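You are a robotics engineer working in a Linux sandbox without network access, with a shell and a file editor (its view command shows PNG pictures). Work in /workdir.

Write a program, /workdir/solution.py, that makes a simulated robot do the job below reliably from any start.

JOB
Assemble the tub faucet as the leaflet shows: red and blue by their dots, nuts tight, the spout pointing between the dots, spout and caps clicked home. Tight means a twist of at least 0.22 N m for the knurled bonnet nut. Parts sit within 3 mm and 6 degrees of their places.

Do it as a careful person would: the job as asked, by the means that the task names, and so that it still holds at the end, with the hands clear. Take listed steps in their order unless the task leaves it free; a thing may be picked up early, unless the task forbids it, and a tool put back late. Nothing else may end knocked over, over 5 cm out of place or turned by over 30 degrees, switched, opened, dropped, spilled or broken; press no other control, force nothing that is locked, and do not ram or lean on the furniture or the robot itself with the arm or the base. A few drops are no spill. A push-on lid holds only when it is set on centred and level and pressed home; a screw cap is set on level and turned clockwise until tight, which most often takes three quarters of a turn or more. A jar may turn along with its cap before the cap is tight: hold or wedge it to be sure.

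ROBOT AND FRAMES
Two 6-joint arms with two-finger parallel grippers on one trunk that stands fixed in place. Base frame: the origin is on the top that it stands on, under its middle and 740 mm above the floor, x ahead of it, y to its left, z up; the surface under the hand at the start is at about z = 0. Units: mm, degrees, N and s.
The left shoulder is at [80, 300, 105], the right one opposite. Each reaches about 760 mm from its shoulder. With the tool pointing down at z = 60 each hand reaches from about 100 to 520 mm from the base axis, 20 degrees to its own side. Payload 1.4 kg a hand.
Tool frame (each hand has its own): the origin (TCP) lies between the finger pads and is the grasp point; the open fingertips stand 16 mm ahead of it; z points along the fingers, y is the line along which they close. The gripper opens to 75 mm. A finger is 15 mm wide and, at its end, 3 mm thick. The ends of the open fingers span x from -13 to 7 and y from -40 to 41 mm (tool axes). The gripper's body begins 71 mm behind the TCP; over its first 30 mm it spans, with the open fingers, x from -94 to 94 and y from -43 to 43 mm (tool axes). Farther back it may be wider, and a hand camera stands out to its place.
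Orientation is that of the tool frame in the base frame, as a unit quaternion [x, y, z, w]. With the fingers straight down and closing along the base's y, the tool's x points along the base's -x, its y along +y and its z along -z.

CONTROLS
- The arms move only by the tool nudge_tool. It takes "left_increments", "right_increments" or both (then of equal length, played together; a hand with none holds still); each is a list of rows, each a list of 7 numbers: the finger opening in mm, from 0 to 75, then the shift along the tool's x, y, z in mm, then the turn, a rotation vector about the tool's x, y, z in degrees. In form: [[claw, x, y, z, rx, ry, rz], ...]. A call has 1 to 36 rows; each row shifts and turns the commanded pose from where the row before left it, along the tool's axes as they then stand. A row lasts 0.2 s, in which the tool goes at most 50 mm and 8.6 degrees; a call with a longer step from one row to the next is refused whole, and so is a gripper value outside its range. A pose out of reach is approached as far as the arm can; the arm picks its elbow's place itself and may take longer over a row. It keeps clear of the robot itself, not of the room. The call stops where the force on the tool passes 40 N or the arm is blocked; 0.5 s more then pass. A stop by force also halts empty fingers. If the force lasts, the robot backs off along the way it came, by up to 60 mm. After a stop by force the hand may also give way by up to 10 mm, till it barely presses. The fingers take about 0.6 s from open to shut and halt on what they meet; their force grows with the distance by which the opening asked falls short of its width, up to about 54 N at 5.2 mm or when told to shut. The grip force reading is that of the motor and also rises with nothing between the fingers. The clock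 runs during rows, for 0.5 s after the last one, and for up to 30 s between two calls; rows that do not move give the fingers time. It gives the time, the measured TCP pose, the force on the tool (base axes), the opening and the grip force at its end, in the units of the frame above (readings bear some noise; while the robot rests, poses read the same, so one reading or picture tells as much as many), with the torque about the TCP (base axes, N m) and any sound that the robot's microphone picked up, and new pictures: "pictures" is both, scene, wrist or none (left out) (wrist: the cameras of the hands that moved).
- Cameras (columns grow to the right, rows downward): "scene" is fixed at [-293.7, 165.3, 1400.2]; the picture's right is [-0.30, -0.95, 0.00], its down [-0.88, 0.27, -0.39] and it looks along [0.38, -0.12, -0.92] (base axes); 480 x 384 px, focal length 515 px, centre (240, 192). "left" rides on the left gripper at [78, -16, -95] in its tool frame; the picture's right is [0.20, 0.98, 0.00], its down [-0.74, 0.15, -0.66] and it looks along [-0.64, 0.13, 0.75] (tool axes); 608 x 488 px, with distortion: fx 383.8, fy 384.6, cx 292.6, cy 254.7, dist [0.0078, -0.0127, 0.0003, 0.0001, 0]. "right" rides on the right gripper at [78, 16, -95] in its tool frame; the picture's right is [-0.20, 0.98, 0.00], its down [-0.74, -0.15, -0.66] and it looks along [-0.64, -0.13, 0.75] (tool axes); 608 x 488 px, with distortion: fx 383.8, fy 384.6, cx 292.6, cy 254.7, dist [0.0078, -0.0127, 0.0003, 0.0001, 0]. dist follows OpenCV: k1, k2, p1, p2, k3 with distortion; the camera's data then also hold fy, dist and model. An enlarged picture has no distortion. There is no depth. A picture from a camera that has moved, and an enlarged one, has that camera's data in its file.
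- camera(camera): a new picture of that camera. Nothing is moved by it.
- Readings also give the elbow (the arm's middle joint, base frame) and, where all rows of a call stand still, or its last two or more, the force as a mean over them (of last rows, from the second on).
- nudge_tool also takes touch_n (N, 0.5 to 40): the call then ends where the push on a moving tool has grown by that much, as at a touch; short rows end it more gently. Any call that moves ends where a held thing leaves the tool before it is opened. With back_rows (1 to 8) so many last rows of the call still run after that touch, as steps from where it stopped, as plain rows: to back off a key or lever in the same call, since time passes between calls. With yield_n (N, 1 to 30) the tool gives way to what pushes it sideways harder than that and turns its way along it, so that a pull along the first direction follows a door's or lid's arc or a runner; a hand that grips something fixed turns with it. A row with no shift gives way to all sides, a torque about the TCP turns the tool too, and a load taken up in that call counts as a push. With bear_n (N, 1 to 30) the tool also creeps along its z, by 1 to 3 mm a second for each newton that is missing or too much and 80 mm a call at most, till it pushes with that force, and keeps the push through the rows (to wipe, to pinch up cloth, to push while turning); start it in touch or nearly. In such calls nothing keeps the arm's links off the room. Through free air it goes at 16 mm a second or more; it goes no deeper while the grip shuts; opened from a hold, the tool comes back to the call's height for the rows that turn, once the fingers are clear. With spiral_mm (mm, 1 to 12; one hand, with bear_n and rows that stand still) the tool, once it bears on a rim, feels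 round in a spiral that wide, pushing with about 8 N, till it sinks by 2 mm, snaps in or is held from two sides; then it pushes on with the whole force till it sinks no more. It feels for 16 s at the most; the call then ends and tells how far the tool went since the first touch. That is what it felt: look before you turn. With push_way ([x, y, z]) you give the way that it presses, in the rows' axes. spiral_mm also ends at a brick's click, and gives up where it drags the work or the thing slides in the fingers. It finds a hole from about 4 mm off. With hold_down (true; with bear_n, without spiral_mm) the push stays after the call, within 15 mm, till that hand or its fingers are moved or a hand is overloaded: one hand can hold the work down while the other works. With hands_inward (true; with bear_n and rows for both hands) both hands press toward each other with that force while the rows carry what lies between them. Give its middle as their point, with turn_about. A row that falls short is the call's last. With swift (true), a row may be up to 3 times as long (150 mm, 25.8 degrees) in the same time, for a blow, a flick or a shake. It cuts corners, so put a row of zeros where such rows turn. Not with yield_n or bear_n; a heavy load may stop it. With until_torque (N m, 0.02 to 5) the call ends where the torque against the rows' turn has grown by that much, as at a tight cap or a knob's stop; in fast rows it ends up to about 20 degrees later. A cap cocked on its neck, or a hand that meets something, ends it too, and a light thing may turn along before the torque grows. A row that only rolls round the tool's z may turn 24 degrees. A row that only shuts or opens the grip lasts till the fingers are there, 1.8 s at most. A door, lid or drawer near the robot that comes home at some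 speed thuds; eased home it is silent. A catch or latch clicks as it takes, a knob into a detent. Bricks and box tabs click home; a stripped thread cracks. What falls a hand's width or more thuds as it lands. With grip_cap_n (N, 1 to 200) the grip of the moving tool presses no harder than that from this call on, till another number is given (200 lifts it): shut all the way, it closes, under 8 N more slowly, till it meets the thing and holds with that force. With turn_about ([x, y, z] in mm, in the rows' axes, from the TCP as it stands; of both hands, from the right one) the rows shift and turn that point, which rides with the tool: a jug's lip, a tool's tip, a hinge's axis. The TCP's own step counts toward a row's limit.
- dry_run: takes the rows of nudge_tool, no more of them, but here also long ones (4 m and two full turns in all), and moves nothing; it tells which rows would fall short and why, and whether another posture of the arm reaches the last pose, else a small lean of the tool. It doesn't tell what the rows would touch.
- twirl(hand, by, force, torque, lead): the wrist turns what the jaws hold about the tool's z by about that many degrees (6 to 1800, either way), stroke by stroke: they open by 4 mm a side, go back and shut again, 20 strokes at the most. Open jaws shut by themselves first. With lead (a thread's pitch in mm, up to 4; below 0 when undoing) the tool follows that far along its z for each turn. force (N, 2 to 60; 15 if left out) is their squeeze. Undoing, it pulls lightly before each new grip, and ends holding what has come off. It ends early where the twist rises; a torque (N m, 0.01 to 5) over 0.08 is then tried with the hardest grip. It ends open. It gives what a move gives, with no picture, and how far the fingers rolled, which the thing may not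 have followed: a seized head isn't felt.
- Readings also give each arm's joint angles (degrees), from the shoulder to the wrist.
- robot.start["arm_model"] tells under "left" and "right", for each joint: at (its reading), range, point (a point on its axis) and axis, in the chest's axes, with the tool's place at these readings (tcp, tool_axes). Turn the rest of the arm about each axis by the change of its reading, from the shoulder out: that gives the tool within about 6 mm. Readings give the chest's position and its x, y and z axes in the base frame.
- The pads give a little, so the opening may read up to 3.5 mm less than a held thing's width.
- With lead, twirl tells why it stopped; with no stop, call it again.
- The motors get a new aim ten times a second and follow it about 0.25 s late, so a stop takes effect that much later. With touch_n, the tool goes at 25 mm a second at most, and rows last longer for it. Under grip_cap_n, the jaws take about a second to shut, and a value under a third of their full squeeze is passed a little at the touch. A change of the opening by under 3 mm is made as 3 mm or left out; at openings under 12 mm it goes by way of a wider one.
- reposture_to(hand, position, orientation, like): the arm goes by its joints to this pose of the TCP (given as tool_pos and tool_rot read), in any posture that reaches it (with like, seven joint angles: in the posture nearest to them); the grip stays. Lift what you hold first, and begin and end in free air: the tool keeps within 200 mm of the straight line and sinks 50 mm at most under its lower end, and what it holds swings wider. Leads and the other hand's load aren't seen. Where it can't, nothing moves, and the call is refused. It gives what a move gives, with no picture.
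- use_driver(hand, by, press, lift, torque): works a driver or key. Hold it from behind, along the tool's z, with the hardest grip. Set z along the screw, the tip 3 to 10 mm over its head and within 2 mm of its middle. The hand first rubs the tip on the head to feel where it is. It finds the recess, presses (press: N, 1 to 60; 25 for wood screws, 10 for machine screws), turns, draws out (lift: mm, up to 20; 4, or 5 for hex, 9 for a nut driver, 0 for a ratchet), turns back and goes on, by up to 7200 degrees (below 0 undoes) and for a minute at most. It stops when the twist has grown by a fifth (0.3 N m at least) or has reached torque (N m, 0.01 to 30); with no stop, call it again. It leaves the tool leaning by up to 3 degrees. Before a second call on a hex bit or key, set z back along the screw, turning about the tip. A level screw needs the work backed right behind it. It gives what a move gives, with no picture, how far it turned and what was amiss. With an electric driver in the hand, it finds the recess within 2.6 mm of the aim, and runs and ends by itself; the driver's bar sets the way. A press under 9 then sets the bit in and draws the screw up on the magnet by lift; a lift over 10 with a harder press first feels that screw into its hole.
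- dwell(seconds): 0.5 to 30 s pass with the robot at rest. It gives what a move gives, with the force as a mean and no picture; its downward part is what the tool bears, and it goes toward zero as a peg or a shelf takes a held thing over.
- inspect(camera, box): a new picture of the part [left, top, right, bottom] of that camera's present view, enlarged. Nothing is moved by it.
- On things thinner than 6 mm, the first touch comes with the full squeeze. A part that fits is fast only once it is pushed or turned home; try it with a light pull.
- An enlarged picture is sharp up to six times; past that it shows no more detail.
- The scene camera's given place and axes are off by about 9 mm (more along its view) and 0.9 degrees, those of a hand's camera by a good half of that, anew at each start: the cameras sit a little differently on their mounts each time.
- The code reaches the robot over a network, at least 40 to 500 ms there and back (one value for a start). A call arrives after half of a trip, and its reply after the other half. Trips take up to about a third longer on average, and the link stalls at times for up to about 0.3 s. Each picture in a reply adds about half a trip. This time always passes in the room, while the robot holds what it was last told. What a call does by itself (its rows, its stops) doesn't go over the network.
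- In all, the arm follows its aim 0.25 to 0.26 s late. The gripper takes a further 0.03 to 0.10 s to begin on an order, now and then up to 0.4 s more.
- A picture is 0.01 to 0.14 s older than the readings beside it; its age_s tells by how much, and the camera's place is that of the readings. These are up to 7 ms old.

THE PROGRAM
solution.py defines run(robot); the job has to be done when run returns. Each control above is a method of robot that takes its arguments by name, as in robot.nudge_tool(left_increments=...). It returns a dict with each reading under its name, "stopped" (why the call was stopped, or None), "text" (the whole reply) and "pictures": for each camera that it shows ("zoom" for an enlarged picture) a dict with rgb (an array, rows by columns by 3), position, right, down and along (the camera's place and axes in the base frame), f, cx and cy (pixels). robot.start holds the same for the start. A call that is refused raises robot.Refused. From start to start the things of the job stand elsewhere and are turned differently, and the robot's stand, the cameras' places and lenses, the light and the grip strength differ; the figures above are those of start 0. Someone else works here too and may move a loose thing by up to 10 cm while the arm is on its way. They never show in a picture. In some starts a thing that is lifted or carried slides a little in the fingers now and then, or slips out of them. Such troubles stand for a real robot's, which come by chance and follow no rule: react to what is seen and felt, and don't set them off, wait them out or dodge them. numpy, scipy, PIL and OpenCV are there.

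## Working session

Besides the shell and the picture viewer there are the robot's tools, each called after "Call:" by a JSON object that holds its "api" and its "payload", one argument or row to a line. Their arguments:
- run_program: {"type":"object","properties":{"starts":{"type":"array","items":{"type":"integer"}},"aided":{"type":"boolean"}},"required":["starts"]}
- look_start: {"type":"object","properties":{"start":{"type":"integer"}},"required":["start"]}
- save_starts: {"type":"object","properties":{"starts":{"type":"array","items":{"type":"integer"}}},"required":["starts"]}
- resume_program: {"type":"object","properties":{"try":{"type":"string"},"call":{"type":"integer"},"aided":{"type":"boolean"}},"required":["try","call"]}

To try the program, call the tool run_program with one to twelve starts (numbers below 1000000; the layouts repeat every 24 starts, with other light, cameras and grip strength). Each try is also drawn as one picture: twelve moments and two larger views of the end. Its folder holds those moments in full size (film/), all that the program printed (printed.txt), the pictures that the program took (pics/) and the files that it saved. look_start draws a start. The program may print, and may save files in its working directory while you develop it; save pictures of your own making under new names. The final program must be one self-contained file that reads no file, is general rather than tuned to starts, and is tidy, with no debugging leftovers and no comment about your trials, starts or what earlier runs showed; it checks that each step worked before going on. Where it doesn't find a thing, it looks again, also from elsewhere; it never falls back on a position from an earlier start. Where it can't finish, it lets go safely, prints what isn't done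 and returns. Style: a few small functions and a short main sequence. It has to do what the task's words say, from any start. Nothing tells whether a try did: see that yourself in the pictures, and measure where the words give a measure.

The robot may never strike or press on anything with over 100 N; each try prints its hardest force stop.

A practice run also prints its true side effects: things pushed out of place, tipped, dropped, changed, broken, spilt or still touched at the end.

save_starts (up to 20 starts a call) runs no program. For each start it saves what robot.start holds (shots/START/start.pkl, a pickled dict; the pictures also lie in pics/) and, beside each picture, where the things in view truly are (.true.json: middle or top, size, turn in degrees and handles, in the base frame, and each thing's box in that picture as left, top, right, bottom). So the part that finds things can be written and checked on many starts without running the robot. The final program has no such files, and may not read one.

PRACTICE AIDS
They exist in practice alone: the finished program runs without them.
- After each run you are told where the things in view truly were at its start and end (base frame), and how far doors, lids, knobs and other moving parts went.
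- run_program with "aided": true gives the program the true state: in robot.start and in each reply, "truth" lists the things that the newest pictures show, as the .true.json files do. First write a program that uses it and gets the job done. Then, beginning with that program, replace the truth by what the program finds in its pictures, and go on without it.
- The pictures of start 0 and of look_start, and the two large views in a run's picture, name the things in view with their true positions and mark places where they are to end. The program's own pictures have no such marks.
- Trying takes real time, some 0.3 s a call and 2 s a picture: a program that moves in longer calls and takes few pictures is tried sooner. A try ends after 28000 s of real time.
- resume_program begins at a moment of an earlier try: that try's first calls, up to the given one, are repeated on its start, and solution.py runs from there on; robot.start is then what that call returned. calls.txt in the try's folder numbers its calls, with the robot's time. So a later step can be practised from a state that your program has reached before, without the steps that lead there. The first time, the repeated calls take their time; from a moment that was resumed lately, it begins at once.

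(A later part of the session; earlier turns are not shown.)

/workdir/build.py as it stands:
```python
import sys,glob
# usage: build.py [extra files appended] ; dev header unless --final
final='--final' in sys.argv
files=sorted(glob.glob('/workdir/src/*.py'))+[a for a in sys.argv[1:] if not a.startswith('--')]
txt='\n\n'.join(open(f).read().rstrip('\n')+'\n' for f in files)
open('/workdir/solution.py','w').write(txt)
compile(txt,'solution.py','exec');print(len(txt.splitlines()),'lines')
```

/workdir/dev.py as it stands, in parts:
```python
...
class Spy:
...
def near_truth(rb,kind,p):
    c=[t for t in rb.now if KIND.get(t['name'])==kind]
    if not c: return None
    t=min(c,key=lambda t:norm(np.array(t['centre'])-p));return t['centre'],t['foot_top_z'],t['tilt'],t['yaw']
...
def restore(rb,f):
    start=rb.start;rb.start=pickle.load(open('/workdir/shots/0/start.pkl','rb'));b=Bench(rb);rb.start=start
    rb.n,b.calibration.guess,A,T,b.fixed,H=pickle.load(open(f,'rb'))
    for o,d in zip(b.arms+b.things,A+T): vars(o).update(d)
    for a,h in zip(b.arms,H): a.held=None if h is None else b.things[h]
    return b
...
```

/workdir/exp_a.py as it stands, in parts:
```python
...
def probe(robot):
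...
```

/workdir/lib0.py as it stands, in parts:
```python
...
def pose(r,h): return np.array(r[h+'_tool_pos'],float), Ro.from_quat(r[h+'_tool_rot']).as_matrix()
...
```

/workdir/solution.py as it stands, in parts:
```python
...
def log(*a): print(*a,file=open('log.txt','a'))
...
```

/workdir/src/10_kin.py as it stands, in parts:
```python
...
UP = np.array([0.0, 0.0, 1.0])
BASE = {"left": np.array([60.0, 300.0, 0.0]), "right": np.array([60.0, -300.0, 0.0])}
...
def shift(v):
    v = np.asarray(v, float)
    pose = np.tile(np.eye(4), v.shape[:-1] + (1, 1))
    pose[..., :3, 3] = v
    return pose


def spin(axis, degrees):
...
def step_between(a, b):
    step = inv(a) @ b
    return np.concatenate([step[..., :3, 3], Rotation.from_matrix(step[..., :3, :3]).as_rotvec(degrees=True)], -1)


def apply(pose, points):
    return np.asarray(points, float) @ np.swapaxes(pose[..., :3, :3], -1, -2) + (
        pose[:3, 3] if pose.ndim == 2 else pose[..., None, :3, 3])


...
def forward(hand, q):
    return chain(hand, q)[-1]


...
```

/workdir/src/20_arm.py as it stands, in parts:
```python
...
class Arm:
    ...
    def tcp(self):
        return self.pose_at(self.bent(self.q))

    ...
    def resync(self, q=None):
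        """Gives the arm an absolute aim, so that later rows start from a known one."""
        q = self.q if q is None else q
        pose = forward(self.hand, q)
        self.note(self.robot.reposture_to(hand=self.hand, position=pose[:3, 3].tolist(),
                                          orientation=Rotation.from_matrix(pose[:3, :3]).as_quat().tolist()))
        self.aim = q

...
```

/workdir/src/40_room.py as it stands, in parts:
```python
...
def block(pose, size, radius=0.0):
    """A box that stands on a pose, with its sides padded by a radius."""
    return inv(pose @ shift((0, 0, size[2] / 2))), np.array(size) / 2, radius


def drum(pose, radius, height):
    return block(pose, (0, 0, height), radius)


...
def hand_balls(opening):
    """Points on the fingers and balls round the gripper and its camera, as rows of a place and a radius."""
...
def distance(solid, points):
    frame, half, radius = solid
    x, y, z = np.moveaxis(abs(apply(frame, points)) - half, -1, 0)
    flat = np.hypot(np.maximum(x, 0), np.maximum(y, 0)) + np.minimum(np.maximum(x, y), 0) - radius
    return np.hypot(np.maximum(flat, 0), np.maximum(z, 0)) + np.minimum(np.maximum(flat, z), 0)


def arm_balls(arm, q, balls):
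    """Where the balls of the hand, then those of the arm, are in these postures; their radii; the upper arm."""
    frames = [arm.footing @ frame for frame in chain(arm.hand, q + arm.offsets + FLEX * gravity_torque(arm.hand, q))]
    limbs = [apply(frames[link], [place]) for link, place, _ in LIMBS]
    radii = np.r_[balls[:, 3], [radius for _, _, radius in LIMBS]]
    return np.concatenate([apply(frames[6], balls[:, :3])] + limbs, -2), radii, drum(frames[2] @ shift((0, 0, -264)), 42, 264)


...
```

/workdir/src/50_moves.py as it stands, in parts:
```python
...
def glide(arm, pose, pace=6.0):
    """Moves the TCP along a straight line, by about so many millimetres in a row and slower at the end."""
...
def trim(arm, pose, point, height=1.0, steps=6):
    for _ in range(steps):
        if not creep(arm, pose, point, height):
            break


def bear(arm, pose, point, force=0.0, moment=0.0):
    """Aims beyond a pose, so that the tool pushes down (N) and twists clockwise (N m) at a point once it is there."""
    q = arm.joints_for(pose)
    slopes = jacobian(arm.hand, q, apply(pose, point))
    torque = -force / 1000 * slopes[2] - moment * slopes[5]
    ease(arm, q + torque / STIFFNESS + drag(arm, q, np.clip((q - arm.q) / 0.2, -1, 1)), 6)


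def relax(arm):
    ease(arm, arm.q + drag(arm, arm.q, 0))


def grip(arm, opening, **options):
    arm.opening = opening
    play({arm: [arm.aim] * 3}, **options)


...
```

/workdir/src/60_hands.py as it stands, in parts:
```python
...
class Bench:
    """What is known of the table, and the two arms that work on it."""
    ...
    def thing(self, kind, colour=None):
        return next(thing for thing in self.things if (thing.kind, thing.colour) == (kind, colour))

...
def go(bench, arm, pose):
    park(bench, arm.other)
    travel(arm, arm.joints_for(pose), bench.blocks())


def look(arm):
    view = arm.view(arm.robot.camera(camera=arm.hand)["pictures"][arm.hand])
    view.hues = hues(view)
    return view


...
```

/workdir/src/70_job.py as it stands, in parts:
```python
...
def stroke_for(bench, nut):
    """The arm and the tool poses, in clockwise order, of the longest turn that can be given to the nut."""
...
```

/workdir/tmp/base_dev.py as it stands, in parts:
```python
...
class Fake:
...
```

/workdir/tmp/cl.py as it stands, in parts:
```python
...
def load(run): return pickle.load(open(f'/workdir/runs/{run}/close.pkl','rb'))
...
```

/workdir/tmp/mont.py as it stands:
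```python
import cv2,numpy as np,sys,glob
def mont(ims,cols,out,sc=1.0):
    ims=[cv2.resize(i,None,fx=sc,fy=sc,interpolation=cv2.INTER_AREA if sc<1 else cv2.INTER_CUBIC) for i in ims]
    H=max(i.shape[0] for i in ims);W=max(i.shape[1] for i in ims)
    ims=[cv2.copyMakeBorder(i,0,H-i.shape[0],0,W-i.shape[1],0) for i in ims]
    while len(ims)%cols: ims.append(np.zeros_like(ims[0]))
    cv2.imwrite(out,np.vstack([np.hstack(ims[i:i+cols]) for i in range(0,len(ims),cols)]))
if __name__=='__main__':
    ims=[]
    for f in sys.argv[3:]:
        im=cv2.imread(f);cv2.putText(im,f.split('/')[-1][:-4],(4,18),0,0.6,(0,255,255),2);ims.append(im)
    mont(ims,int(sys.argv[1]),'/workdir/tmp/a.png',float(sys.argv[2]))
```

```bash
cd /workdir && cat > tmp/lg.sh <<'E'
#!/bin/bash
# lg.sh run_dir from_pattern [grep -v pattern]
sed -n "/$2/,\$p" /workdir/runs/$1/log.txt | grep -v "^    [a-z~^ ]*[(=~^]\|^  File \"solution.py\", line [0-9]*, in \(w\|run\|steps\)\$\|SAVED\|${3:-zzzz}" | sed 's/  */ /g; s/\[ /[/g' | cut -c1-${W:-170}
E
chmod +x tmp/lg.sh; sed -n '/^blue nut/,/^red cover/p' runs/015_start7/log.txt | sed -n '/stroke/,$p' | sed 's/  */ /g' | cut -c1-200; tmp/lg.sh 015_start7 "^red knob" "settle"
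```

```text
 stroke left lean -0.0 span 168.0
 twist 0.08 lead6 2.1 F [0.0, -1.1, 0.4] 38.7
 twist 0.08 lead6 1.7 F [0.5, -1.5, 0.1] 37.8
 ! 232 nudge_tool ['stopped in row 6 (left hand): the torque grew by the amount asked; the commanded pose is now the measured one']
 [232] tight? [308.4 97.3 81.3] F [-1.7, 0.1, -0.4] -0.09 w 38.7
 ([306.0, 96.0, 72.0], [61.0, 83.0], 0, -93.0) ([304.0, 211.0, 43.0], [0.0, 86.0], 0, -89.0)
 [234] bear 0 0.66 [307.7 96.8 81.2] miss [-0.7 -0.4 -0.1] F [0.8, -0.8, 0.3] 0.08 w 38.7
 turned 0.2 lead [-0.2 -0.2 -0.2 0. -0. 3.6] ([306.0, 96.0, 72.0], [61.0, 83.0], 0, -93.0) ([304.0, 211.0, 43.0], [0.0, 86.0], 0, -89.0)
 [236] bear 0 0.86 [307.7 96.5 81.3] miss [-0. -0.3 0.1] F [1.1, -1.8, 0.2] 0.05 w 38.7
 turned 0.5 lead [-0.1 -0. -0.1 0.1 0. 3.9] ([306.0, 96.0, 72.0], [61.0, 83.0], 0, -94.0) ([304.0, 211.0, 43.0], [0.0, 86.0], 0, -89.0)
 [238] bear 0 1.16 [307.7 96.8 81.2] miss [-0. 0.3 -0.1] F [3.0, -1.6, 0.6] 0.1 w 38.7
 turned 1.6 lead [-0.5 -0.2 -0.2 0.2 -0.1 4.4] ([306.0, 96.0, 72.0], [61.0, 83.0], 0, -96.0) ([304.0, 211.0, 43.0], [0.0, 86.0], 0, -89.0)
 [240] bear 0 1.46 [307.8 97. 81.2] miss [ 0.1 0.1 -0. ] F [2.3, -3.0, -0.1] 0.08 w 38.7
 turned 3.3 lead [-0.4 0. -0.1 0.4 0.1 4.6] ([306.0, 96.0, 72.0], [61.0, 83.0], 0, -99.0) ([304.0, 211.0, 43.0], [0.0, 86.0], 0, -89.0)
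 [242] bear 0 1.76 [308.2 96.7 81.2] miss [ 0.3 -0.2 0. ] F [4.5, -3.0, 0.8] 0.1 w 39.0
 turned 4.4 lead [-0.5 -0.2 -0.1 0.5 -0. 5.3] ([306.0, 96.0, 72.0], [61.0, 83.0], 0, -104.0) ([304.0, 211.0, 43.0], [0.0, 86.0], 0, -89.0)
 [244] bear 0 2.16 [308. 96.8 80.9] miss [-0.1 0.1 -0.3] F [3.7, -3.1, -0.3] 0.11 w 39.3
 turned 7.1 lead [-0.7 -0. -0.2 0.9 0.4 5. ] ([306.0, 96.0, 72.0], [61.0, 83.0], 0, -111.0) ([304.0, 211.0, 43.0], [0.0, 86.0], 0, -89.0)
 [246] bear 0 2.66 [307.6 96.4 80.6] miss [-0.4 -0.4 -0.3] F [4.6, -3.5, 2.0] 0.11 w 39.6
 turned 10.5 lead [-0.6 -0.1 -0.1 1.3 0.5 4.9] ([306.0, 96.0, 72.0], [61.0, 83.0], 0, -122.0) ([304.0, 211.0, 43.0], [0.0, 86.0], 0, -89.0)
SAVED tight_blue 250 t 630.2 cpu 20
red cover
red knob
 plan red knob left lean -8.0 relay None cost 0.2
 [316] inhand 0.36 [433.6 139.7 68. ] tilt 0.6 tcp in part 21.5 err [-0.4 -0.3 2. ] true tilt 0
 [318] inhand 0.30 [325.1 333.5 169. ] tilt 0.2 tcp in part 21.7 err [-0.9 0.5 1. ] true tilt 1
 sight [299.2 325.9 87.4] moved [-2.3 0.6] ahead [-0.9 -0.4]
 [324] bear 7 0 [299.8 325.7 127.3] miss [0.6 -0.2 -3.1] F [2.3, 0.7, 5.1] -0.06 w 43.2
 [324] enter True [299.8 325.7 127.3] miss [0.6 -0.2 -4.1] F [2.3, 0.7, 5.1] -0.06 w 43.2
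 [325] bear 8 0 [300.3 325.5 125.3] miss [1.1 -0.4 -0.1] F [2.7, 0.4, 7.8] -0.06 w 43.2
 [326] bear 8 0 [300.9 325.8 122.1] miss [1.6 -0.1 -1.1] F [1.4, 0.1, 9.4] 0.05 w 43.2
 [327] bear 8 0 [300.9 325. 120.4] miss [1.7 -0.9 0.2] F [2.0, 0.6, 9.7] -0.01 w 43.2
 [328] bear 8 0 [301. 325.6 117.3] miss [1.8 -0.3 -1.1] F [0.3, 0.6, 9.5] -0.01 w 43.2
 [329] bear 8 0 [300.8 325.3 114.6] miss [1.6 -0.6 -0.6] F [2.4, 0.1, 8.9] 0.01 w 43.2
 [330] bear 8 0 [300.8 326.1 113. ] miss [1.5 0.2 0.3] F [1.5, 0.6, 9.7] 0.0 w 43.2
 [331] bear 8 0 [300.8 325.5 110.7] miss [1.6 -0.4 -0.3] F [1.0, 0.0, 9.0] 0.02 w 43.2
 [332] bear 8 0 [300.7 325.5 108.9] miss [1.5 -0.4 0.2] F [2.1, 0.4, 9.5] 0.0 w 43.2
 [333] bear 14 0 [301. 325.1 103.4] miss [1.7 -0.8 -3.6] F [0.5, 0.2, 9.9] -0.04 w 43.2
 [334] bear 14 0 [300.7 325.3 96.9] miss [1.5 -0.6 -4.5] F [2.1, 1.3, 9.4] -0.02 w 43.2
 [335] bear 14 0 [300.9 325.7 91.3] miss [1.7 -0.2 -3.6] F [1.4, 0.5, 8.5] 0.01 w 43.2
 [336] bear 14 0 [300.9 325.3 87.7] miss [1.7 -0.6 -1.6] F [1.0, -0.1, 13.2] -0.01 w 43.2
 [337] bear 14 0 [300.9 325.7 87.7] miss [1.7 -0.2 0.3] F [1.3, 0.0, 12.7] -0.01 w 43.2
 [338] bear 20 0 [300.6 325.9 87.3] miss [1.4 0. -0.1] F [1.6, 0.4, 18.8] -0.01 w 43.2
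 [339] bear 26 0 [300.6 325.9 87.1] miss [1.4 0.1 -0.3] F [-0.2, 0.9, 21.3] 0.01 w 43.2
 [340] bear 32 0 [298.9 324.9 84.8] miss [-0.3 -1. -2.6] F [1.8, 2.5, 23.9] 0.02 w 43.2
 [341] bear 32 0 [300.6 326. 86.6] miss [1.3 0.1 -0.8] F [1.2, 0.4, 22.4] 0.02 w 43.2
 truth after [('cartridge', [302.0, 325.0, 91.0], [50.0, 131.0], 0), ('cover', [301.0, 326.0, 67.0], [46.0, 87.0], 0), ('knob', [302.0, 325.0, 105.0], [87.0, 123.0], 0), 
blue knob
 plan blue knob left lean -16.0 relay None cost 0.6
 [357] inhand 0.36 [260.7 -161.3 66.1] tilt 0.1 tcp in part 20.9 err [0.7 -0.3 0.1] true tilt 0
 [359] inhand 0.41 [322.4 85.4 167.8] tilt 0.2 tcp in part 20.8 err [-0.6 0.4 1.8] true tilt 0
 sight [307.4 95.2 87.4] moved [0.9 -0.1] ahead [-0.9 0.5]
 [366] bear 7 0 [305.7 95.3 127.3] miss [-1.7 0.1 -3.1] F [1.5, -2.6, 5.4] 0.03 w 42.9
 [366] enter True [305.7 95.3 127.3] miss [-1.7 0.1 -4.1] F [1.5, -2.6, 5.4] 0.03 w 42.9
 [367] bear 8 0 [305.8 96. 126. ] miss [-1.6 0.8 0.7] F [1.1, -1.8, 8.5] 0.02 w 42.9
 [368] bear 14 0 [306.7 95.6 118.3] miss [-0.7 0.4 -5.7] F [-0.8, -0.5, 10.1] 0.06 w 42.9
 [369] bear 14 0 [305.9 96. 110.8] miss [-1.4 0.8 -5.5] F [1.8, -2.0, 11.6] 0.0 w 42.9
 [370] bear 14 0 [305.9 96.3 103.9] miss [-1.4 1.1 -5. ] F [2.1, -2.3, 11.8] -0.01 w 42.9
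 [371] bear 14 0 [305.7 96.2 98.3] miss [-1.7 1. -3.6] F [1.7, -2.0, 10.6] -0.04 w 42.9
 [372] bear 14 0 [306.2 96.8 92.3] miss [-1.1 1.5 -4.1] F [2.0, -1.8, 11.3] 0.06 w 42.9
 [373] bear 14 0 [306. 96.4 88.8] miss [-1.4 1.2 -1.5] F [1.6, -2.6, 13.8] -0.01 w 42.9
 [374] bear 14 0 [306. 96.4 87.9] miss [-1.4 1.2 0.5] F [0.6, 0.8, 15.6] 0.0 w 42.9
 [375] bear 20 0 [306.1 96.3 86. ] miss [-1.3 1.1 -1.4] F [-4.3, 2.8, 19.7] 0.05 w 42.9
 [376] bear 20 0 [305.7 96.9 87.7] miss [-1.7 1.7 0.3] F [-0.5, -1.2, 19.9] 0.02 w 42.9
 [377] bear 26 0 [305.7 96.3 84. ] miss [-1.7 1.1 -3.4] F [-2.9, 3.8, 24.5] 0.05 w 42.9
 [378] bear 26 0 [304.1 97.4 85.6] miss [-3.3 2.2 -1.8] F [1.2, -0.6, 24.4] 0.01 w 42.9
 [379] bear 32 0 [304.2 98.2 81.9] miss [-3.1 3. -5.5] F [-2.8, 2.8, 27.4] 0.02 w 42.9
 [380] bear 32 0 [304.4 98.3 83.2] miss [-3. 3.1 -4.3] F [2.5, -1.9, 27.1] 0.02 w 42.9
 truth after [('cartridge', [306.0, 96.0, 91.0], [50.0, 131.0], 0), ('cover', [307.0, 95.0, 67.0], [47.0, 88.0], 0), ('knob', [306.0, 96.0, 106.0], [88.0, 124.0], 0), ('n
red cap
 plan red cap left lean -8.0 relay None cost 0.2
 [395] inhand 0.73 [275.8 -92.9 52.8] tilt 0.3 tcp in part 20.3 err [1.8 -0.9 -1.2] true tilt 0
 [397] inhand 0.76 [312.4 328.9 158.4] tilt 0.4 tcp in part 20.6 err [0.4 -0.1 0.4] true tilt 1
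 sight [301.7 325.6 123.4] moved [0.2 0.3] ahead [-0.9 -0.4]
 [404] bear 7 0 [301.7 324.7 124.3] miss [0. -0.8 -6.1] F [2.1, -0.1, 3.9] 0.02 w 16.8
 [404] enter True [301.7 324.7 124.3] miss [0. -0.8 -7.1] F [2.1, -0.1, 3.9] 0.02 w 16.8
 [405] bear 8 0 [301.7 325.5 124.1] miss [-0. -0. 0.6] F [2.0, 0.5, 9.3] 0.01 w 16.8
 ! 406 nudge_tool ['heard: snap']
 [406] bear 14 0 [301.8 324.9 122.6] miss [0.1 -0.7 -0.8] F [-0.7, 1.4, 12.7] 0.02 w 16.8
 [407] bear 20 0 [301.8 325.5 122.4] miss [0.1 -0. -1. ] F [0.7, 0.9, 19.0] 0.0 w 16.8
 [408] bear 26 0 [302.1 325. 119.7] miss [0.4 -0.6 -3.7] F [-2.2, -0.1, 20.9] -0.01 w 16.8
 [409] bear 26 0 [301.2 325.6 121.8] miss [-0.5 0. -1.6] F [1.5, -0.3, 21.2] 0.05 w 16.8
 [410] bear 32 0 [301.7 325.5 120.2] miss [-0. -0.1 -3.2] F [-0.5, 0.1, 21.6] 0.04 w 16.8
 [411] bear 32 0 [301.8 325.8 121.4] miss [0.1 0.2 -2. ] F [-0.3, -0.5, 20.9] 0.02 w 16.8
 truth after [('cartridge', [302.0, 326.0, 91.0], [50.0, 131.0], 0), ('cover', [301.0, 326.0, 67.0], [46.0, 87.0], 0), ('knob', [302.0, 325.0, 105.0], [87.0, 123.0], 0), 
blue cap
 plan blue cap left lean -16.0 relay None cost 0.6
 [427] inhand 0.59 [447.1 -31.3 53.2] tilt 1.0 tcp in part 21.5 err [2.1 -1.3 -1.8] true tilt 0
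 [429] inhand 0.68 [309.4 93.3 158.4] tilt 0.5 tcp in part 21.0 err [1.4 -0.7 -0.6] true tilt 1
 sight [307.4 95.5 123.4] moved [0.9 0.2] ahead [-0.9 0.5]
 [439] enter True [308.1 94.9 126.8] miss [0.8 -0.6 -4.6] F [-1.4, 0.5, 1.1] -0.02 w 16.5
 [440] bear 8 0 [307.5 95.1 123.9] miss [0.1 -0.4 -0.9] F [1.5, -1.9, 6.9] 0.04 w 16.5
 [441] bear 8 0 [307.9 95.4 123.4] miss [0.5 -0.1 -0. ] F [0.4, -0.1, 8.7] 0.04 w 16.5
 [442] bear 14 0 [306.9 94.8 122.9] miss [-0.4 -0.7 -0.5] F [1.4, -1.3, 10.3] -0.01 w 16.5
 [443] bear 20 0 [307.1 95.6 122.5] miss [-0.3 0.1 -0.9] F [0.3, -1.4, 13.5] 0.02 w 16.5
 ! 444 nudge_tool ['heard: snap']
 [444] bear 26 0 [306.3 96.3 121.1] miss [-1. 0.8 -2.3] F [0.8, 0.5, 19.8] 0.02 w 16.5
 [445] bear 32 0 [305.5 96.8 118.6] miss [-1.8 1.3 -4.8] F [0.4, -1.0, 20.5] 0.02 w 16.5
 [446] bear 32 0 [306.1 96.8 118.4] miss [-1.2 1.3 -5. ] F [0.8, 0.2, 20.9] 0.0 w 16.5
 truth after [('cartridge', [306.0, 96.0, 91.0], [50.0, 131.0], 0), ('cover', [307.0, 95.0, 67.0], [47.0, 88.0], 0), ('knob', [306.0, 96.0, 106.0], [88.0, 124.0], 0), ('n
flange
 plan flange right lean -32.0 relay [170. 20.] cost 17.2
 [460] inhand 0.49 [620.7 -166.2 48.8] tilt 2.1 tcp in part 18.5 err [0.7 -0.2 -1.2] true tilt 1
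 [462] inhand 0.65 [169.6 18.9 54.2] tilt 0.4 tcp in part 18.2 err [-0.4 -1.1 0.2] true tilt 0
 truth after [('flange', [171.0, 22.0, 6.0], [0.0, 11.0], 0)] [170. 20. 0.]
 plan flange left lean -0.0 relay None cost 0.0
 [479] inhand 0.65 [174.1 17.8 53.3] tilt 0.2 tcp in part 18.5 err [1.1 -0.2 0.3] true tilt 0
 [481] inhand 0.72 [351. 202.8 109.5] tilt 0.7 tcp in part 18.2 err [-0. 0.8 0.5] true tilt 1
 sight [315.8 211.3 46.4] moved [-0.1 0.7] ahead [-1. 0.2]
 [486] enter True [316.1 211.2 78.7] miss [0.3 -0.1 -7.7] F [-0.4, 0.9, 0.3] 0.0 w 52.8
 [488] bear 6 0 [316.4 211.1 46. ] miss [0.6 -0.2 -0.4] F [1.8, -0.8, 5.0] 0.03 w 52.8
 truth after [('plate', [304.0, 211.0, 43.0], [0.0, 86.0], 0), ('flange', [315.0, 211.0, 52.0], [46.0, 57.0], 0)] [316. 210.6 46.4]
spout
 plan spout left lean -24.0 relay None cost 2.1
 [504] inhand 0.15 [448.9 519.5 69.8] tilt 12.0 tcp in part 79.1 err [40.9 -6.5 -71.2] true tilt 2
 [506] inhand 0.18 [327.9 216.1 91.7] tilt 2.0 tcp in part 85.1 err [53.9 3.1 -67.3] true tilt 9
 sight [316. 210.6 57.4] moved [0. 0.] ahead [-1. -0.2]
 [512] enter True [316.1 210.8 81.1] miss [0.2 0.3 -5.3] F [0.0, 0.2, -2.7] -0.04 w 36.0
 [513] bear 8 0 [305.1 214.1 69.4] miss [-10.8 3.5 -9.7] F [-0.3, -1.1, 6.0] -0.01 w 36.0
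 [514] bear 8 0 [304.7 213.4 69. ] miss [-11.3 2.8 1.6] F [-3.3, 0.1, 12.7] -0.06 w 36.0
 [515] bear 14 0 [291.7 214.3 60.6] miss [-24.3 3.8 -6.5] F [-9.1, -1.0, 21.7] -0.01 w 36.3
 [516] bear 14 0 [226.7 225.6 15.6] miss [-89.3 15.1 -43. ] F [-2.3, -3.2, 0.6] -0.14 w 35.4
 [517] bear 14 0 [226.8 225.9 15.5] miss [-89.1 15.4 -41.9] F [-4.9, -1.2, -2.8] -0.1 w 35.4
 [518] bear 20 0 [226. 226.7 15.5] miss [-89.9 16.2 -41.9] F [-4.2, -1.8, -3.0] -0.13 w 35.4
 [519] bear 26 0 [223.1 236.1 12.1] miss [-92.9 25.5 -45.3] F [-1.6, -0.8, -1.2] -0.04 w 35.4
 [520] bear 26 0 [223.1 236. 12. ] miss [-92.9 25.4 -45.4] F [-1.3, 0.2, -0.3] -0.07 w 35.4
 [521] bear 32 0 [221. 237.3 11.7] miss [-95. 26.7 -45.7] F [2.6, -1.2, 7.4] 0.0 w 35.4
 truth after [('plate', [304.0, 211.0, 43.0], [0.0, 86.0], 0), ('flange', [315.0, 211.0, 52.0], [46.0, 57.0], 0)] [316. 210.6 57.4]
button
 plan button left lean -24.0 relay None cost 2.2
 [537] inhand 0.64 [143.8 89.5 55.9] tilt 0.8 tcp in part 20.3 err [-1.2 -1.5 -1.1] true tilt 0
 [540] inhand 0.78 [247. 207.7 205.7] tilt 0.3 tcp in part 20.2 err [1. -0.3 -0.3] true tilt 0
 sight [246.6 209.1 167.4] moved [0.3 0. ] ahead [-1. 0.3]
 [547] enter True [246.3 208.8 172. ] miss [-0.3 -0.3 -6. ] F [-0.8, -0.9, 1.7] 0.07 w 15.6
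 [548] bear 8 0 [235.7 215. 155.7] miss [-10.9 5.9 -14.3] F [1.8, 0.2, 1.5] -0.03 w 15.6
 [549] bear 8 0 [235.3 214.8 155.8] miss [-11.2 5.7 -11.6] F [0.0, -0.2, 0.4] 0.05 w 15.6
 [550] bear 14 0 [235.3 214.4 156. ] miss [-11.3 5.3 -11.5] F [0.3, -0.6, 1.2] 0.02 w 15.6
 [551] bear 20 0 [225.3 219.9 150. ] miss [-21.2 10.8 -17.4] F [-0.3, 0.2, 0.3] 0.02 w 15.6
 [552] bear 20 0 [225.5 220.1 149.2] miss [-21.1 11. -18.3] F [-0.4, -0.1, 1.0] 0.02 w 15.6
 [553] bear 26 0 [213.4 225.5 141. ] miss [-33.2 16.4 -26.4] F [-0.1, 0.3, 1.7] 0.01 w 15.6
 [554] bear 26 0 [212.9 226. 140.4] miss [-33.7 16.9 -27. ] F [0.4, -1.0, 1.4] -0.01 w 15.6
 [555] bear 32 0 [200.6 231.9 133.8] miss [-45.9 22.8 -33.7] F [-1.1, -0.2, 1.1] 0.02 w 15.6
 [556] bear 32 0 [199.7 232.2 132.6] miss [-46.9 23.1 -34.8] F [0.1, -0.9, 0.4] 0.01 w 15.6
 truth after [('flange', [315.0, 211.0, 52.0], [46.0, 57.0], 0), ('spout', [229.0, 231.0, 59.0], [-38.0, 157.0], 59)] [246.3 209.1 167.4]
```

```bash
cd /workdir && for s in 7 9 12 14; do echo "== $s"; grep "stroke\|twist\|tight?\|turned\|^    (\|! \|bear 0" runs/015_start$s/log.txt | sed 's/  */ /g; s/\[ /[/g; s/nudge_tool//; s/the commanded pose is now the measured one//; s/(\[[-0-9., ]*\], \[0.0, 86.0\], 0, \(.*\))/plate \1/; s/lead \[[^]]* \([-0-9.]*\) *\]/lead6 \1/' | awk '/^ twist/{n++;next} {if(n)print "  strokes",n; n=0; print}' | cut -c1-130 | grep -v "heard" | head -24; done; for s in 9 12 14; do tail -14 runs/015_start$s/log.txt | grep -v "^     \|\^\|~~" | cut -c1-160 | tail -8; done
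```

```text
== 7
 stroke left lean -0.0 span 168.0
  strokes 5
 ! 173  ['stopped in row 16 (left hand): the torque grew by the amount asked; ']
 [173] tight? [302.6 325.8 79.8] F [0.6, 0.8, -0.2] -0.09 w 38.7
 ([302.0, 326.0, 70.0], [59.0, 81.0], 0, -94.0) plate -89.0
 [175] bear 0 0.66 [302.2 325.9 79.8] miss [-0.4 0.1 -0. ] F [2.5, -0.7, 2.8] 0.06 w 38.7
 turned 0.5 lead6 3.2 ([302.0, 326.0, 70.0], [59.0, 81.0], 0, -95.0) plate -89.0
 [177] bear 0 0.86 [302.5 326. 79.8] miss [0.3 0.1 0.1] F [4.1, -2.4, 1.3] 0.09 w 38.7
 turned 1.2 lead6 3.3 ([302.0, 326.0, 70.0], [59.0, 81.0], 0, -96.0) plate -89.0
 stroke left lean -0.0 span 168.0
  strokes 2
 ! 232  ['stopped in row 6 (left hand): the torque grew by the amount asked; ']
 [232] tight? [308.4 97.3 81.3] F [-1.7, 0.1, -0.4] -0.09 w 38.7
 ([306.0, 96.0, 72.0], [61.0, 83.0], 0, -93.0) plate -89.0
 [234] bear 0 0.66 [307.7 96.8 81.2] miss [-0.7 -0.4 -0.1] F [0.8, -0.8, 0.3] 0.08 w 38.7
 turned 0.2 lead6 3.6 ([306.0, 96.0, 72.0], [61.0, 83.0], 0, -93.0) plate -89.0
 [236] bear 0 0.86 [307.7 96.5 81.3] miss [-0. -0.3 0.1] F [1.1, -1.8, 0.2] 0.05 w 38.7
 turned 0.5 lead6 3.9 ([306.0, 96.0, 72.0], [61.0, 83.0], 0, -94.0) plate -89.0
 [238] bear 0 1.16 [307.7 96.8 81.2] miss [-0. 0.3 -0.1] F [3.0, -1.6, 0.6] 0.1 w 38.7
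 turned 1.6 lead6 4.4 ([306.0, 96.0, 72.0], [61.0, 83.0], 0, -96.0) plate -89.0
 [240] bear 0 1.46 [307.8 97. 81.2] miss [0.1 0.1 -0. ] F [2.3, -3.0, -0.1] 0.08 w 38.7
 turned 3.3 lead6 4.6 ([306.0, 96.0, 72.0], [61.0, 83.0], 0, -99.0) plate -89.0
 [242] bear 0 1.76 [308.2 96.7 81.2] miss [0.3 -0.2 0. ] F [4.5, -3.0, 0.8] 0.1 w 39.0
 turned 4.4 lead6 5.3 ([306.0, 96.0, 72.0], [61.0, 83.0], 0, -104.0) plate -89.0
== 9
 ! 20  ["left hand out of reach, approached as far as the arm can: row 13 (row 13: the arm would meet the robot's body; short by 3
 stroke left lean -0.0 span 168.0
  strokes 6
 ! 169  ['stopped in row 24 (left hand): the torque grew by the amount asked; ']
 [169] tight? [400. 103.2 78.4] F [0.5, 0.0, 2.0] -0.25 w 38.3
 ([398.0, 104.0, 69.0], [58.0, 80.0], 0, -126.0) plate 177.0
 [171] bear 0 0.66 [400. 103.5 77.9] miss [0. 0.4 -0.5] F [0.1, -0.2, 0.8] 0.18 w 38.3
 turned 0.0 lead6 3.6 ([398.0, 104.0, 69.0], [58.0, 80.0], 0, -126.0) plate 177.0
 [173] bear 0 0.86 [400.4 103.7 78.2] miss [0.3 0.2 0.3] F [1.1, -2.2, 1.4] 0.15 w 38.3
 turned 0.0 lead6 4.3 ([398.0, 104.0, 69.0], [58.0, 80.0], 0, -126.0) plate 177.0
 stroke left lean -0.0 span 168.0
 ! 214  ['stopped in row 28 (left hand): the torque grew by the amount asked; ']
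 [214] tight? [168.1 112.1 81.3] F [-0.1, 1.5, 1.3] -0.08 w 37.7
 ([168.0, 114.0, 73.0], [62.0, 84.0], 0, 143.0) plate 177.0
 [216] bear 0 0.66 [167.8 111.8 81.2] miss [-0.3 -0.2 -0. ] F [-3.0, 0.4, -3.3] 0.07 w 37.7
 turned 0.8 lead6 3.1 ([168.0, 114.0, 73.0], [62.0, 84.0], 0, 143.0) plate 177.0
 [218] bear 0 0.86 [167.5 111.7 81.3] miss [-0.3 -0.1 0. ] F [-2.4, 1.1, -0.5] 0.06 w 37.7
 turned 1.2 lead6 3.4 ([168.0, 114.0, 73.0], [62.0, 84.0], 0, 142.0) plate 177.0
 ! 256  ["left hand out of reach, approached as far as the arm can: row 5 (row 5: the arm would meet the robot's body; short by 29
 ! 257  ["left hand out of reach, approached as far as the arm can: row 1 (row 1: the arm would meet the robot's body; short by 7.
 ! 258  ["left hand out of reach, approached as far as the arm can: row 1 (row 1: the arm would meet the robot's body; short by 7.
 ! 259  ["left hand out of reach, approached as far as the arm can: row 1 (row 1: the arm would meet the robot's body; short by 7.
 ! 260  ["left hand out of reach, approached as far as the arm can: row 1 (row 1: the arm would meet the robot's body; short by 7.
 ! 261  ["left hand out of reach, approached as far as the arm can: row 1 (row 1: the arm would meet the robot's body; short by 7.
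== 12
 stroke left lean -0.0 span 168.0
 ! 138  ['stopped in row 8 (left hand): the torque grew by the amount asked; ']
 [138] tight? [327.5 334.9 84.6] F [-1.6, -0.6, 0.2] -0.07 w 38.6
 ([327.0, 333.0, 73.0], [62.0, 84.0], 0, -81.0) plate -93.0
 [140] bear 0 0.66 [327.3 335.2 84.4] miss [-0.2 0.3 -0.2] F [0.7, -0.1, 0.8] 0.07 w 38.6
 turned 0.5 lead6 3.1 ([327.0, 333.0, 73.0], [62.0, 84.0], 0, -81.0) plate -93.0
 [142] bear 0 0.86 [327.2 335.4 84.5] miss [-0.1 0.2 0.1] F [2.1, -0.5, 0.3] 0.05 w 38.6
 turned 0.7 lead6 3.6 ([327.0, 333.0, 73.0], [62.0, 84.0], 0, -82.0) plate -93.0
 stroke left lean -0.0 span 168.0
  strokes 1
 ! 183  ['stopped in row 4 (left hand): the torque grew by the amount asked; ']
 [183] tight? [316.1 105.6 82.6] F [-1.3, 0.9, 1.5] -0.06 w 38.8
 ([314.0, 103.0, 73.0], [62.0, 84.0], 0, 110.0) plate -93.0
 [185] bear 0 0.66 [315.4 105.4 82.4] miss [-0.7 -0.2 -0.2] F [1.4, 0.2, 2.1] 0.09 w 38.8
 turned -0.2 lead6 4.1 ([314.0, 103.0, 73.0], [62.0, 84.0], 0, 110.0) plate -93.0
 [187] bear 0 0.86 [315.5 105.3 82.6] miss [0.1 -0.1 0.1] F [1.3, -0.4, 2.3] 0.05 w 38.8
 turned 0.3 lead6  ([314.0, 103.0, 73.0], [62.0, 84.0], 0, 110.0) plate -93.0
== 14
 stroke left lean -0.0 span 168.0
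  strokes 6
 ! 175  ['stopped in row 25 (left hand): the torque grew by the amount asked; ']
 [175] tight? [124.1 108.5 77.9] F [-0.3, 1.3, -0.6] -0.19 w 37.4
 ([124.0, 110.0, 69.0], [58.0, 80.0], 0, -34.0) plate -4.0
 [177] bear 0 0.66 [124. 108.6 77.8] miss [-0.1 0.1 -0.1] F [-1.4, 0.5, -1.6] 0.16 w 37.4
 turned 0.3 lead6 3.5 ([124.0, 110.0, 69.0], [58.0, 80.0], 0, -34.0) plate -4.0
 [179] bear 0 0.86 [124.6 108.5 77.7] miss [0.6 -0.1 -0. ] F [-2.8, 1.7, -3.0] 0.26 w 37.4
 turned -0.1 lead6 4.3 ([124.0, 110.0, 69.0], [58.0, 80.0], 0, -34.0) plate -4.0
 stroke left lean -0.0 span 168.0
  strokes 1
 ! 232  ['stopped in row 5 (left hand): the torque grew by the amount asked; ']
 [232] tight? [354.4 99. 81.9] F [-3.0, -0.1, 1.6] -0.11 w 38.5
 ([354.0, 95.0, 73.0], [62.0, 84.0], 0, -168.0) plate -4.0
 [234] bear 0 0.66 [354. 99. 81.9] miss [-0.4 0. -0. ] F [1.9, -0.3, 1.7] 0.08 w 38.5
 turned -0.4 lead6 4.2 ([354.0, 95.0, 73.0], [62.0, 84.0], 0, -167.0) plate -4.0
 [236] bear 0 0.86 [353.9 98.8 82.1] miss [-0.1 -0.2 0.3] F [2.8, -1.5, 0.6] 0.03 w 38.5
 turned 0.1 lead6 4.3 ([354.0, 95.0, 73.0], [62.0, 84.0], 0, -167.0) plate -4.0
    return np.concatenate([step[..., :3, 3], Rotation.from_matrix(step[..., :3, :3]).as_rotvec(degrees=True)], -1)
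  File "scipy/spatial/transform/_rotation.pyx", line 1159, in scipy.spatial.transform._rotation.Rotation.from_matrix
    u, s, vh = gufunc(a, signature=signature)
    raise LinAlgError("SVD did not converge")
numpy.linalg.LinAlgError: SVD did not converge

    return np.concatenate([step[..., :3, 3], Rotation.from_matrix(step[..., :3, :3]).as_rotvec(degrees=True)], -1)
  File "scipy/spatial/transform/_rotation.pyx", line 1159, in scipy.spatial.transform._rotation.Rotation.from_matrix
    u, s, vh = gufunc(a, signature=signature)
    raise LinAlgError("SVD did not converge")
numpy.linalg.LinAlgError: SVD did not converge

  File "solution.py", line 1203, in put_on
    arm = fetch(bench, thing, goal, rise)
  File "solution.py", line 1107, in fetch
    take(bench, arm, thing, way)
  File "solution.py", line 1077, in take
    raise Trouble(f"the {thing.name} is no longer where it was")
<run_path>.Trouble: the blue cover is no longer where it was
```

```bash
cd /workdir
cat > exp_b.py <<'E'
def run(robot):
    rb=Spy(robot);b=restore(rb,'/workdir/runs/015_start14/tight_red.pkl');nut=b.thing('nut','red');nut.pose[2,3]-=4
    a,way,span=stroke_for(b,nut);a.resync();mid=apply(inv(way),(0,0,13));T0=nut.pose@spin(2,-30)@way
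    go(b,a,shift(12*UP)@T0);glide(a,T0);trim(a,T0,mid);grip(a,0.);T=a.tcp()
    for M in (0.3,0.5,0.7,0.9,1.1,1.3,1.6,2.0,2.4,2.8):
        bear(a,a.tcp(),mid,0,M+0.16);look(a);log('     turned',step_between(T,a.tcp()).round(1),'lead',a.aim-a.q,near_truth(rb,'nut',a.tcp()[:3,3]),near_truth(rb,'plate',a.tcp()[:3,3]))
    relax(a);grip(a,58.);glide(a,shift(15*UP)@a.tcp())
E
python3 build.py dev.py exp_b.py; grep "SAVED tight_red" runs/015_start14/log.txt; python3 - <<'E'
import pickle,collections,re
P=pickle.load(open('/workdir/runs/015_start0/probe.pkl','rb'))
C=collections.Counter(re.sub(r'[-0-9.]+','N',p[3])[:330] for p in P)
for k,v in C.most_common(8): print(v,k)
print([p[3] for p in P if 'body' in p[3]][0])
E
```

```text
1346 lines
SAVED tight_red 183 t 453.2 cpu 21
936 every row is in reach
33 left hand would fall short: row N, N, N, N, N, N, N, N, N, N, N, N, N, N, N, N, N, N, N, N, N, N, N, N, N, N, N, N, N, N, N (row N: the arm would meet the robot's body; short by N mm and N degrees; another posture of the arm reaches the last pose)
32 right hand would fall short: row N, N, N, N, N, N, N, N, N, N, N, N, N, N, N, N, N, N, N, N, N, N, N, N, N, N, N, N, N, N, N (row N: the arm would meet the robot's body; short by N mm and N degrees; another posture of the arm reaches the last pose)
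24 left hand would fall short: row N, N (row N: the arm would meet the robot's body; short by N mm and N degrees; no clear posture reaches the last pose from here; it does with the tool turned by [N, N, N] degrees about the base axes)
19 right hand would fall short: row N, N, N, N, N, N, N, N, N, N, N, N, N, N, N, N, N, N, N, N, N, N, N, N, N, N, N, N, N, N, N (row N: the arm would meet the robot's body; short by N mm and N degrees; no clear posture reaches the last pose from here; it does with the tool turned by [N, N, N] degrees about the base axes)
18 right hand would fall short: row N, N, N, N, N, N, N, N, N, N, N, N, N, N, N, N, N, N, N, N, N, N, N, N, N, N, N, N, N, N, N (row N: the arm would meet the robot's body; short by N mm and N degrees; no clear posture reaches the last pose from here)
16 left hand would fall short: row N, N, N, N, N, N, N, N, N, N, N, N, N, N, N, N, N, N, N, N, N, N, N, N, N, N, N, N, N, N, N (row N: the arm would meet the robot's body; short by N mm and N degrees; no clear posture reaches the last pose from here; it does with the tool turned by [N, N, N] degrees about the base axes)
16 left hand would fall short: row N, N, N, N, N, N, N, N, N, N, N, N, N, N, N, N, N, N, N, N, N, N, N, N, N, N, N, N, N, N, N (row N: the arm would meet the robot's body; short by N mm and N degrees; no clear posture reaches the last pose from here)
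left hand would fall short: row 4, 5, 6, 7, 8, 9, 10, 11, 12, 13, 14, 15, 16, 17, 18, 19, 20, 21, 22, 23, 24, 25, 26, 27, 28, 29, 30, 31, 32, 33, 34 (row 4: the arm would meet the robot's body; short by 154.0 mm and 42.0 degrees; another posture of the arm reaches the last pose)
```

Call:
{"api": "resume_program", "payload": {
  "try": "015_start14",
  "call": 183,
  "aided": true
}}

```text
start 14: the program ran to its end; ended at 492 s after 29 calls; force stops 0; side effects: none; picture: runs/016_start14/film.png
truly, at the start (base frame, mm): faucet deck plate middle [239.0, 103.0, 43.0], turned -4.0 degrees; valve cartridge middle [449.0, 211.0, 41.0], turned 92.0 degrees; valve cover middle [154.0, -104.0, 21.0], turned 98.0 degrees; crystal knob middle [421.0, -7.0, 18.0], turned 95.0 degrees; valve cartridge middle [381.0, 238.0, 41.0], turned 163.0 degrees; valve cover middle [242.0, -278.0, 21.0], turned -99.0 degrees; crystal knob middle [442.0, -418.0, 18.0], turned -4.0 degrees; spout flange middle [425.0, -154.0, 6.0], turned 9.0 degrees; knurled bonnet nut middle [347.0, -128.0, 11.0], turned -74.0 degrees; index cap middle [351.0, -315.0, 7.0], turned -90.0 degrees; knurled bonnet nut middle [314.0, -366.0, 11.0], turned -108.0 degrees; index cap middle [338.0, -262.0, 7.0], turned 81.0 degrees; arched spout middle [240.0, 406.0, 80.0], turned -114.0 degrees; spout holder middle [240.0, 406.0, 44.0], turned -114.0 degrees; leaflet middle [643.0, 39.0, 133.0], turned -89.0 degrees
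truly, at the end (base frame, mm): faucet deck plate middle [239.0, 103.0, 43.0], turned -4.0 degrees; valve cartridge middle [124.0, 110.0, 90.0], turned 43.0 degrees; valve cover middle [154.0, -104.0, 21.0], turned 98.0 degrees; crystal knob middle [421.0, -7.0, 18.0], turned 95.0 degrees; valve cartridge middle [353.0, 95.0, 91.0], turned 139.0 degrees; valve cover middle [242.0, -278.0, 21.0], turned -99.0 degrees; crystal knob middle [442.0, -418.0, 18.0], turned -4.0 degrees; spout flange middle [425.0, -154.0, 6.0], turned 9.0 degrees; knurled bonnet nut middle [124.0, 110.0, 69.0], turned -39.0 degrees; index cap middle [351.0, -315.0, 7.0], turned -90.0 degrees; knurled bonnet nut middle [314.0, -366.0, 11.0], turned -108.0 degrees; index cap middle [338.0, -262.0, 7.0], turned 81.0 degrees; arched spout middle [240.0, 406.0, 80.0], turned -114.0 degrees; diverter button middle [261.0, 238.0, 9.0], turned -93.0 degrees; spout holder middle [240.0, 406.0, 44.0], turned -114.0 degrees
```

```bash
cd /workdir && cat > tmp/sc.py <<'E'
exec(open('/workdir/tmp/base_dev.py').read())
import re
P=pickle.load(open('/workdir/runs/015_start0/probe.pkl','rb'))
rb=Fake(pickle.load(open('/workdir/shots/0/start.pkl','rb')));b=Bench(rb)
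for a in b.arms: a.footing=np.eye(4)
good=[];bad=[]
for h,path,op,txt in P:
    m=re.search(r'row (\d+)',txt);k=int(m.group(1))-1 if m else len(path)
    if m and 'body' not in txt: continue
    if m and k>4: bad.append((h,path[k],op,path[k-1]))
    if k>4: good.append((h,path[k-1],op))
print(len(good),len(bad))
def feats(h,q,op):
    a=b.arms[h=='right'];balls=hand_balls(op);pts,rad,ua=arm_balls(a,q[None],balls);n=len(balls);pts=pts[0]
    own=BASE[h];d=lambda s,sl=slice(None):(distance(s,pts[sl])-rad[sl]).min()
    return [d(drum(np.eye(4),50,900)),d(drum(shift(own),45,150),slice(0,n)),d(block(shift(own),(74,204,10))),d((ua[0][0],ua[1],ua[2]),slice(0,n)),d(drum(shift(BASE['left' if h=='right' else 'right']),45,150))]
G=np.array([feats(*g) for g in good]);B=np.array([feats(*x[:3]) for x in bad])
pickle.dump((good,bad),open('/workdir/tmp/sc.pkl','wb'))
print('good min pct',np.percentile(G,[0,1,5],axis=0).round())
for th in (-20,-10,0,10,20,30,40,60): print(th,'bad missed',(B.min(1)>th).sum(),'good lost',(G.min(1)<th).sum())
k=np.argsort(-B.min(1))
for i in k[:30:2]: print(bad[i][0],bad[i][1].round(),B[i].round(),(forward(bad[i][0],bad[i][1])[:3,3]).round(),bad[i][2])
E
python3 tmp/sc.py
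```

```text
1311 375
good min pct [[-84. -24.  12. -38.  20.]
 [-74. -16.  24. -20.  50.]
 [-57.   2.  41.  -8. 114.]]
-20 bad missed 218 good lost 193
-10 bad missed 190 good lost 270
0 bad missed 136 good lost 340
10 bad missed 85 good lost 452
20 bad missed 34 good lost 594
30 bad missed 7 good lost 725
40 bad missed 0 good lost 839
60 bad missed 0 good lost 1012
right [ 83. -28. 143.  63.  -4.  79.] [ 39.  60.  44.  49. 318.] [  24. -149.   54.] 20.0
right [   2.  -36.  148.   61.   11. -105.] [207.  36.  86.  42. 521.] [ 214. -368.   55.] 20.0
left [-19. -29. 150.  66.  29. 102.] [165.  33.  40.  33. 420.] [156. 221.  23.] 20.0
right [ 67. -31. 143.  66. -12.  66.] [ 70.  38.  40.  31. 349.] [  41. -158.   67.] 45.0
right [-93. -31. 141.  69.   7.  96.] [ 95.  37.  32.  29. 424.] [  76. -441.   58.] 45.0
right [-88. -33. 146.  60. -22. -75.] [ 84.  46.  28.  45. 415.] [  87. -441.   43.] 20.0
left [-54. -39. 145.  69.  14. -84.] [ 56.  35.  61.  28. 367.] [ 65. 152.  79.] 20.0
right [ 79. -28. 145.  62.  21.  89.] [ 52.  55.  26.  49. 323.] [ 106. -160.   36.] 20.0
right [-113.  -33.  139.   67.   -7.  -48.] [115.  33.  44.  25. 427.] [  -2. -416.   72.] 45.0
left [129. -41. 131.  84.  -8. -78.] [138.  25.  89.  26. 422.] [  7. 395. 118.] 20.0
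left [-83. -30. 144.  59. -11. -68.] [ 40.  44.  23.  48. 321.] [ 71. 152.  42.] 45.0
right [  1. -29. 144.  68. -11.  61.] [138.  33.  60.  23. 407.] [ 164. -230.   58.] 20.0
left [-56.  -9. 135.  65.  12. -43.] [ 66.  47.  22.  33. 331.] [ 84. 153.  50.] 75.0
right [-57. -38. 145.  71. -18.  83.] [ 80.  22.  83.  22. 420.] [ 200. -344.   80.] 45.0
right [ 55. -32. 145.  66. -11.  84.] [ 45.  21.  33.  27. 353.] [  73. -150.   60.] 75.0
```

```bash
cd /workdir && cat runs/016_start14/log.txt | sed 's/  */ /g; s/\[ /[/g' | cut -c1-210
```

```text
 stroke left lean -0.0 span 168.0
 [190] bear 0 0.45999999999999996 [126. 111.1 79.7] miss [0.1 -0. 0. ] F [0.1, 2.1, -1.1] 0.21 w 38.5
 turned [-0. -0. -0. 0. -0. 0.2] lead [-0.6 0.1 -0.4 0.3 0.1 1.9] ([124.0, 110.0, 69.0], [58.0, 80.0], 0, -34.0) ([239.0, 103.0, 43.0], [0.0, 86.0], 0, -4.0)
 [192] bear 0 0.66 [125.3 111.3 79.7] miss [-0.7 0.2 0.1] F [-2.7, -1.8, -4.3] 0.28 w 38.5
 turned [0.6 0.2 -0.1 -0.1 0.1 0.4] lead [0.1 -0.2 -0. -0.3 -0. 3.1] ([124.0, 110.0, 69.0], [58.0, 80.0], 0, -34.0) ([239.0, 103.0, 43.0], [0.0, 86.0], 0, -4.0)
 [194] bear 0 0.86 [125.9 111.2 79.7] miss [0.5 -0.1 -0. ] F [0.6, -2.9, 1.6] 0.45 w 38.5
 turned [0.1 0.1 -0. 0.1 0. 0.6] lead [-0.7 0. -0.2 0.4 0.1 4.1] ([124.0, 110.0, 69.0], [58.0, 80.0], 0, -35.0) ([239.0, 103.0, 43.0], [0.0, 86.0], 0, -4.0)
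 [196] bear 0 1.06 [125.6 111.3 79.7] miss [-0.2 0.1 0. ] F [-1.4, -3.1, -1.8] 0.56 w 38.5
 turned [0.4 0.2 -0.1 0.1 0.1 1.1] lead [-0.2 -0.1 -0.1 -0.3 0. 5.1] ([124.0, 110.0, 69.0], [58.0, 80.0], 0, -35.0) ([239.0, 103.0, 43.0], [0.0, 86.0], 0, -4.0)
 [198] bear 0 1.26 [125.8 111.2 79.7] miss [0.2 -0.1 -0. ] F [-2.4, -2.6, -2.1] 0.76 w 38.5
 turned [0.2 0.1 -0.1 0.3 0.1 1.9] lead [-0.5 0. -0.2 0.5 0. 5.9] ([124.0, 110.0, 69.0], [58.0, 80.0], 0, -35.0) ([239.0, 103.0, 43.0], [0.0, 86.0], 0, -4.0)
 [200] bear 0 1.46 [126.1 111.2 79.6] miss [0.3 0. -0.1] F [-1.2, -2.3, -3.3] 0.78 w 38.5
 turned [-0.2 0.2 0.1 0.5 -0.1 3.4] lead [-0.3 -0.1 -0.1 -0. 0.2 6.4] ([124.0, 110.0, 69.0], [58.0, 80.0], 0, -36.0) ([239.0, 103.0, 43.0], [0.0, 86.0], 0, -4.0)
 [202] bear 0 1.76 [126.8 111.2 79.3] miss [0.6 -0.1 -0.3] F [0.1, -2.0, -0.3] 0.75 w 38.7
 turned [-0.8 0.1 0.3 1. -0.2 6.6] lead [-0.6 -0.1 -0.2 0.6 -0.1 6.3] ([124.0, 110.0, 69.0], [58.0, 80.0], 0, -37.0) ([239.0, 103.0, 43.0], [0.0, 86.0], 0, -4.0)
 [204] bear 0 2.16 [127.4 110.6 79.2] miss [0.6 -0.5 -0.1] F [0.1, -3.1, 1.9] 0.5 w 39.0
 turned [-1.4 -0.5 0.4 2.1 -1. 13.7] lead [-0.2 0. -0.1 0.8 0.6 5.5] ([124.0, 110.0, 69.0], [58.0, 80.0], 0, -38.0) ([239.0, 103.0, 43.0], [0.0, 86.0], 0, -4.0)
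 [206] bear 0 2.56 [128.3 109.6 79.2] miss [1. -1.1 -0.1] F [-1.9, -4.6, -1.4] 0.51 w 38.0
 turned [-2.3 -1.6 0.5 3.3 -2.1 23.5] lead [-0.2 -0.1 -0. 1. 0.6 5.6] ([124.0, 110.0, 69.0], [58.0, 80.0], 0, -38.0) ([239.0, 103.0, 43.0], [0.0, 86.0], 0, -4.0)
 [208] bear 0 2.96 [129.8 107.2 78.9] miss [1.5 -2.4 -0.3] F [-0.1, -2.1, 0.1] -0.01 w 37.7
 turned [-3.7 -4. 0.8 4.9 -3.6 37.7] lead [-0. -0. -0.1 1.6 0.8 4. ] ([124.0, 110.0, 69.0], [58.0, 80.0], 0, -39.0) ([239.0, 103.0, 43.0], [0.0, 86.0], 0, -4.0)
```

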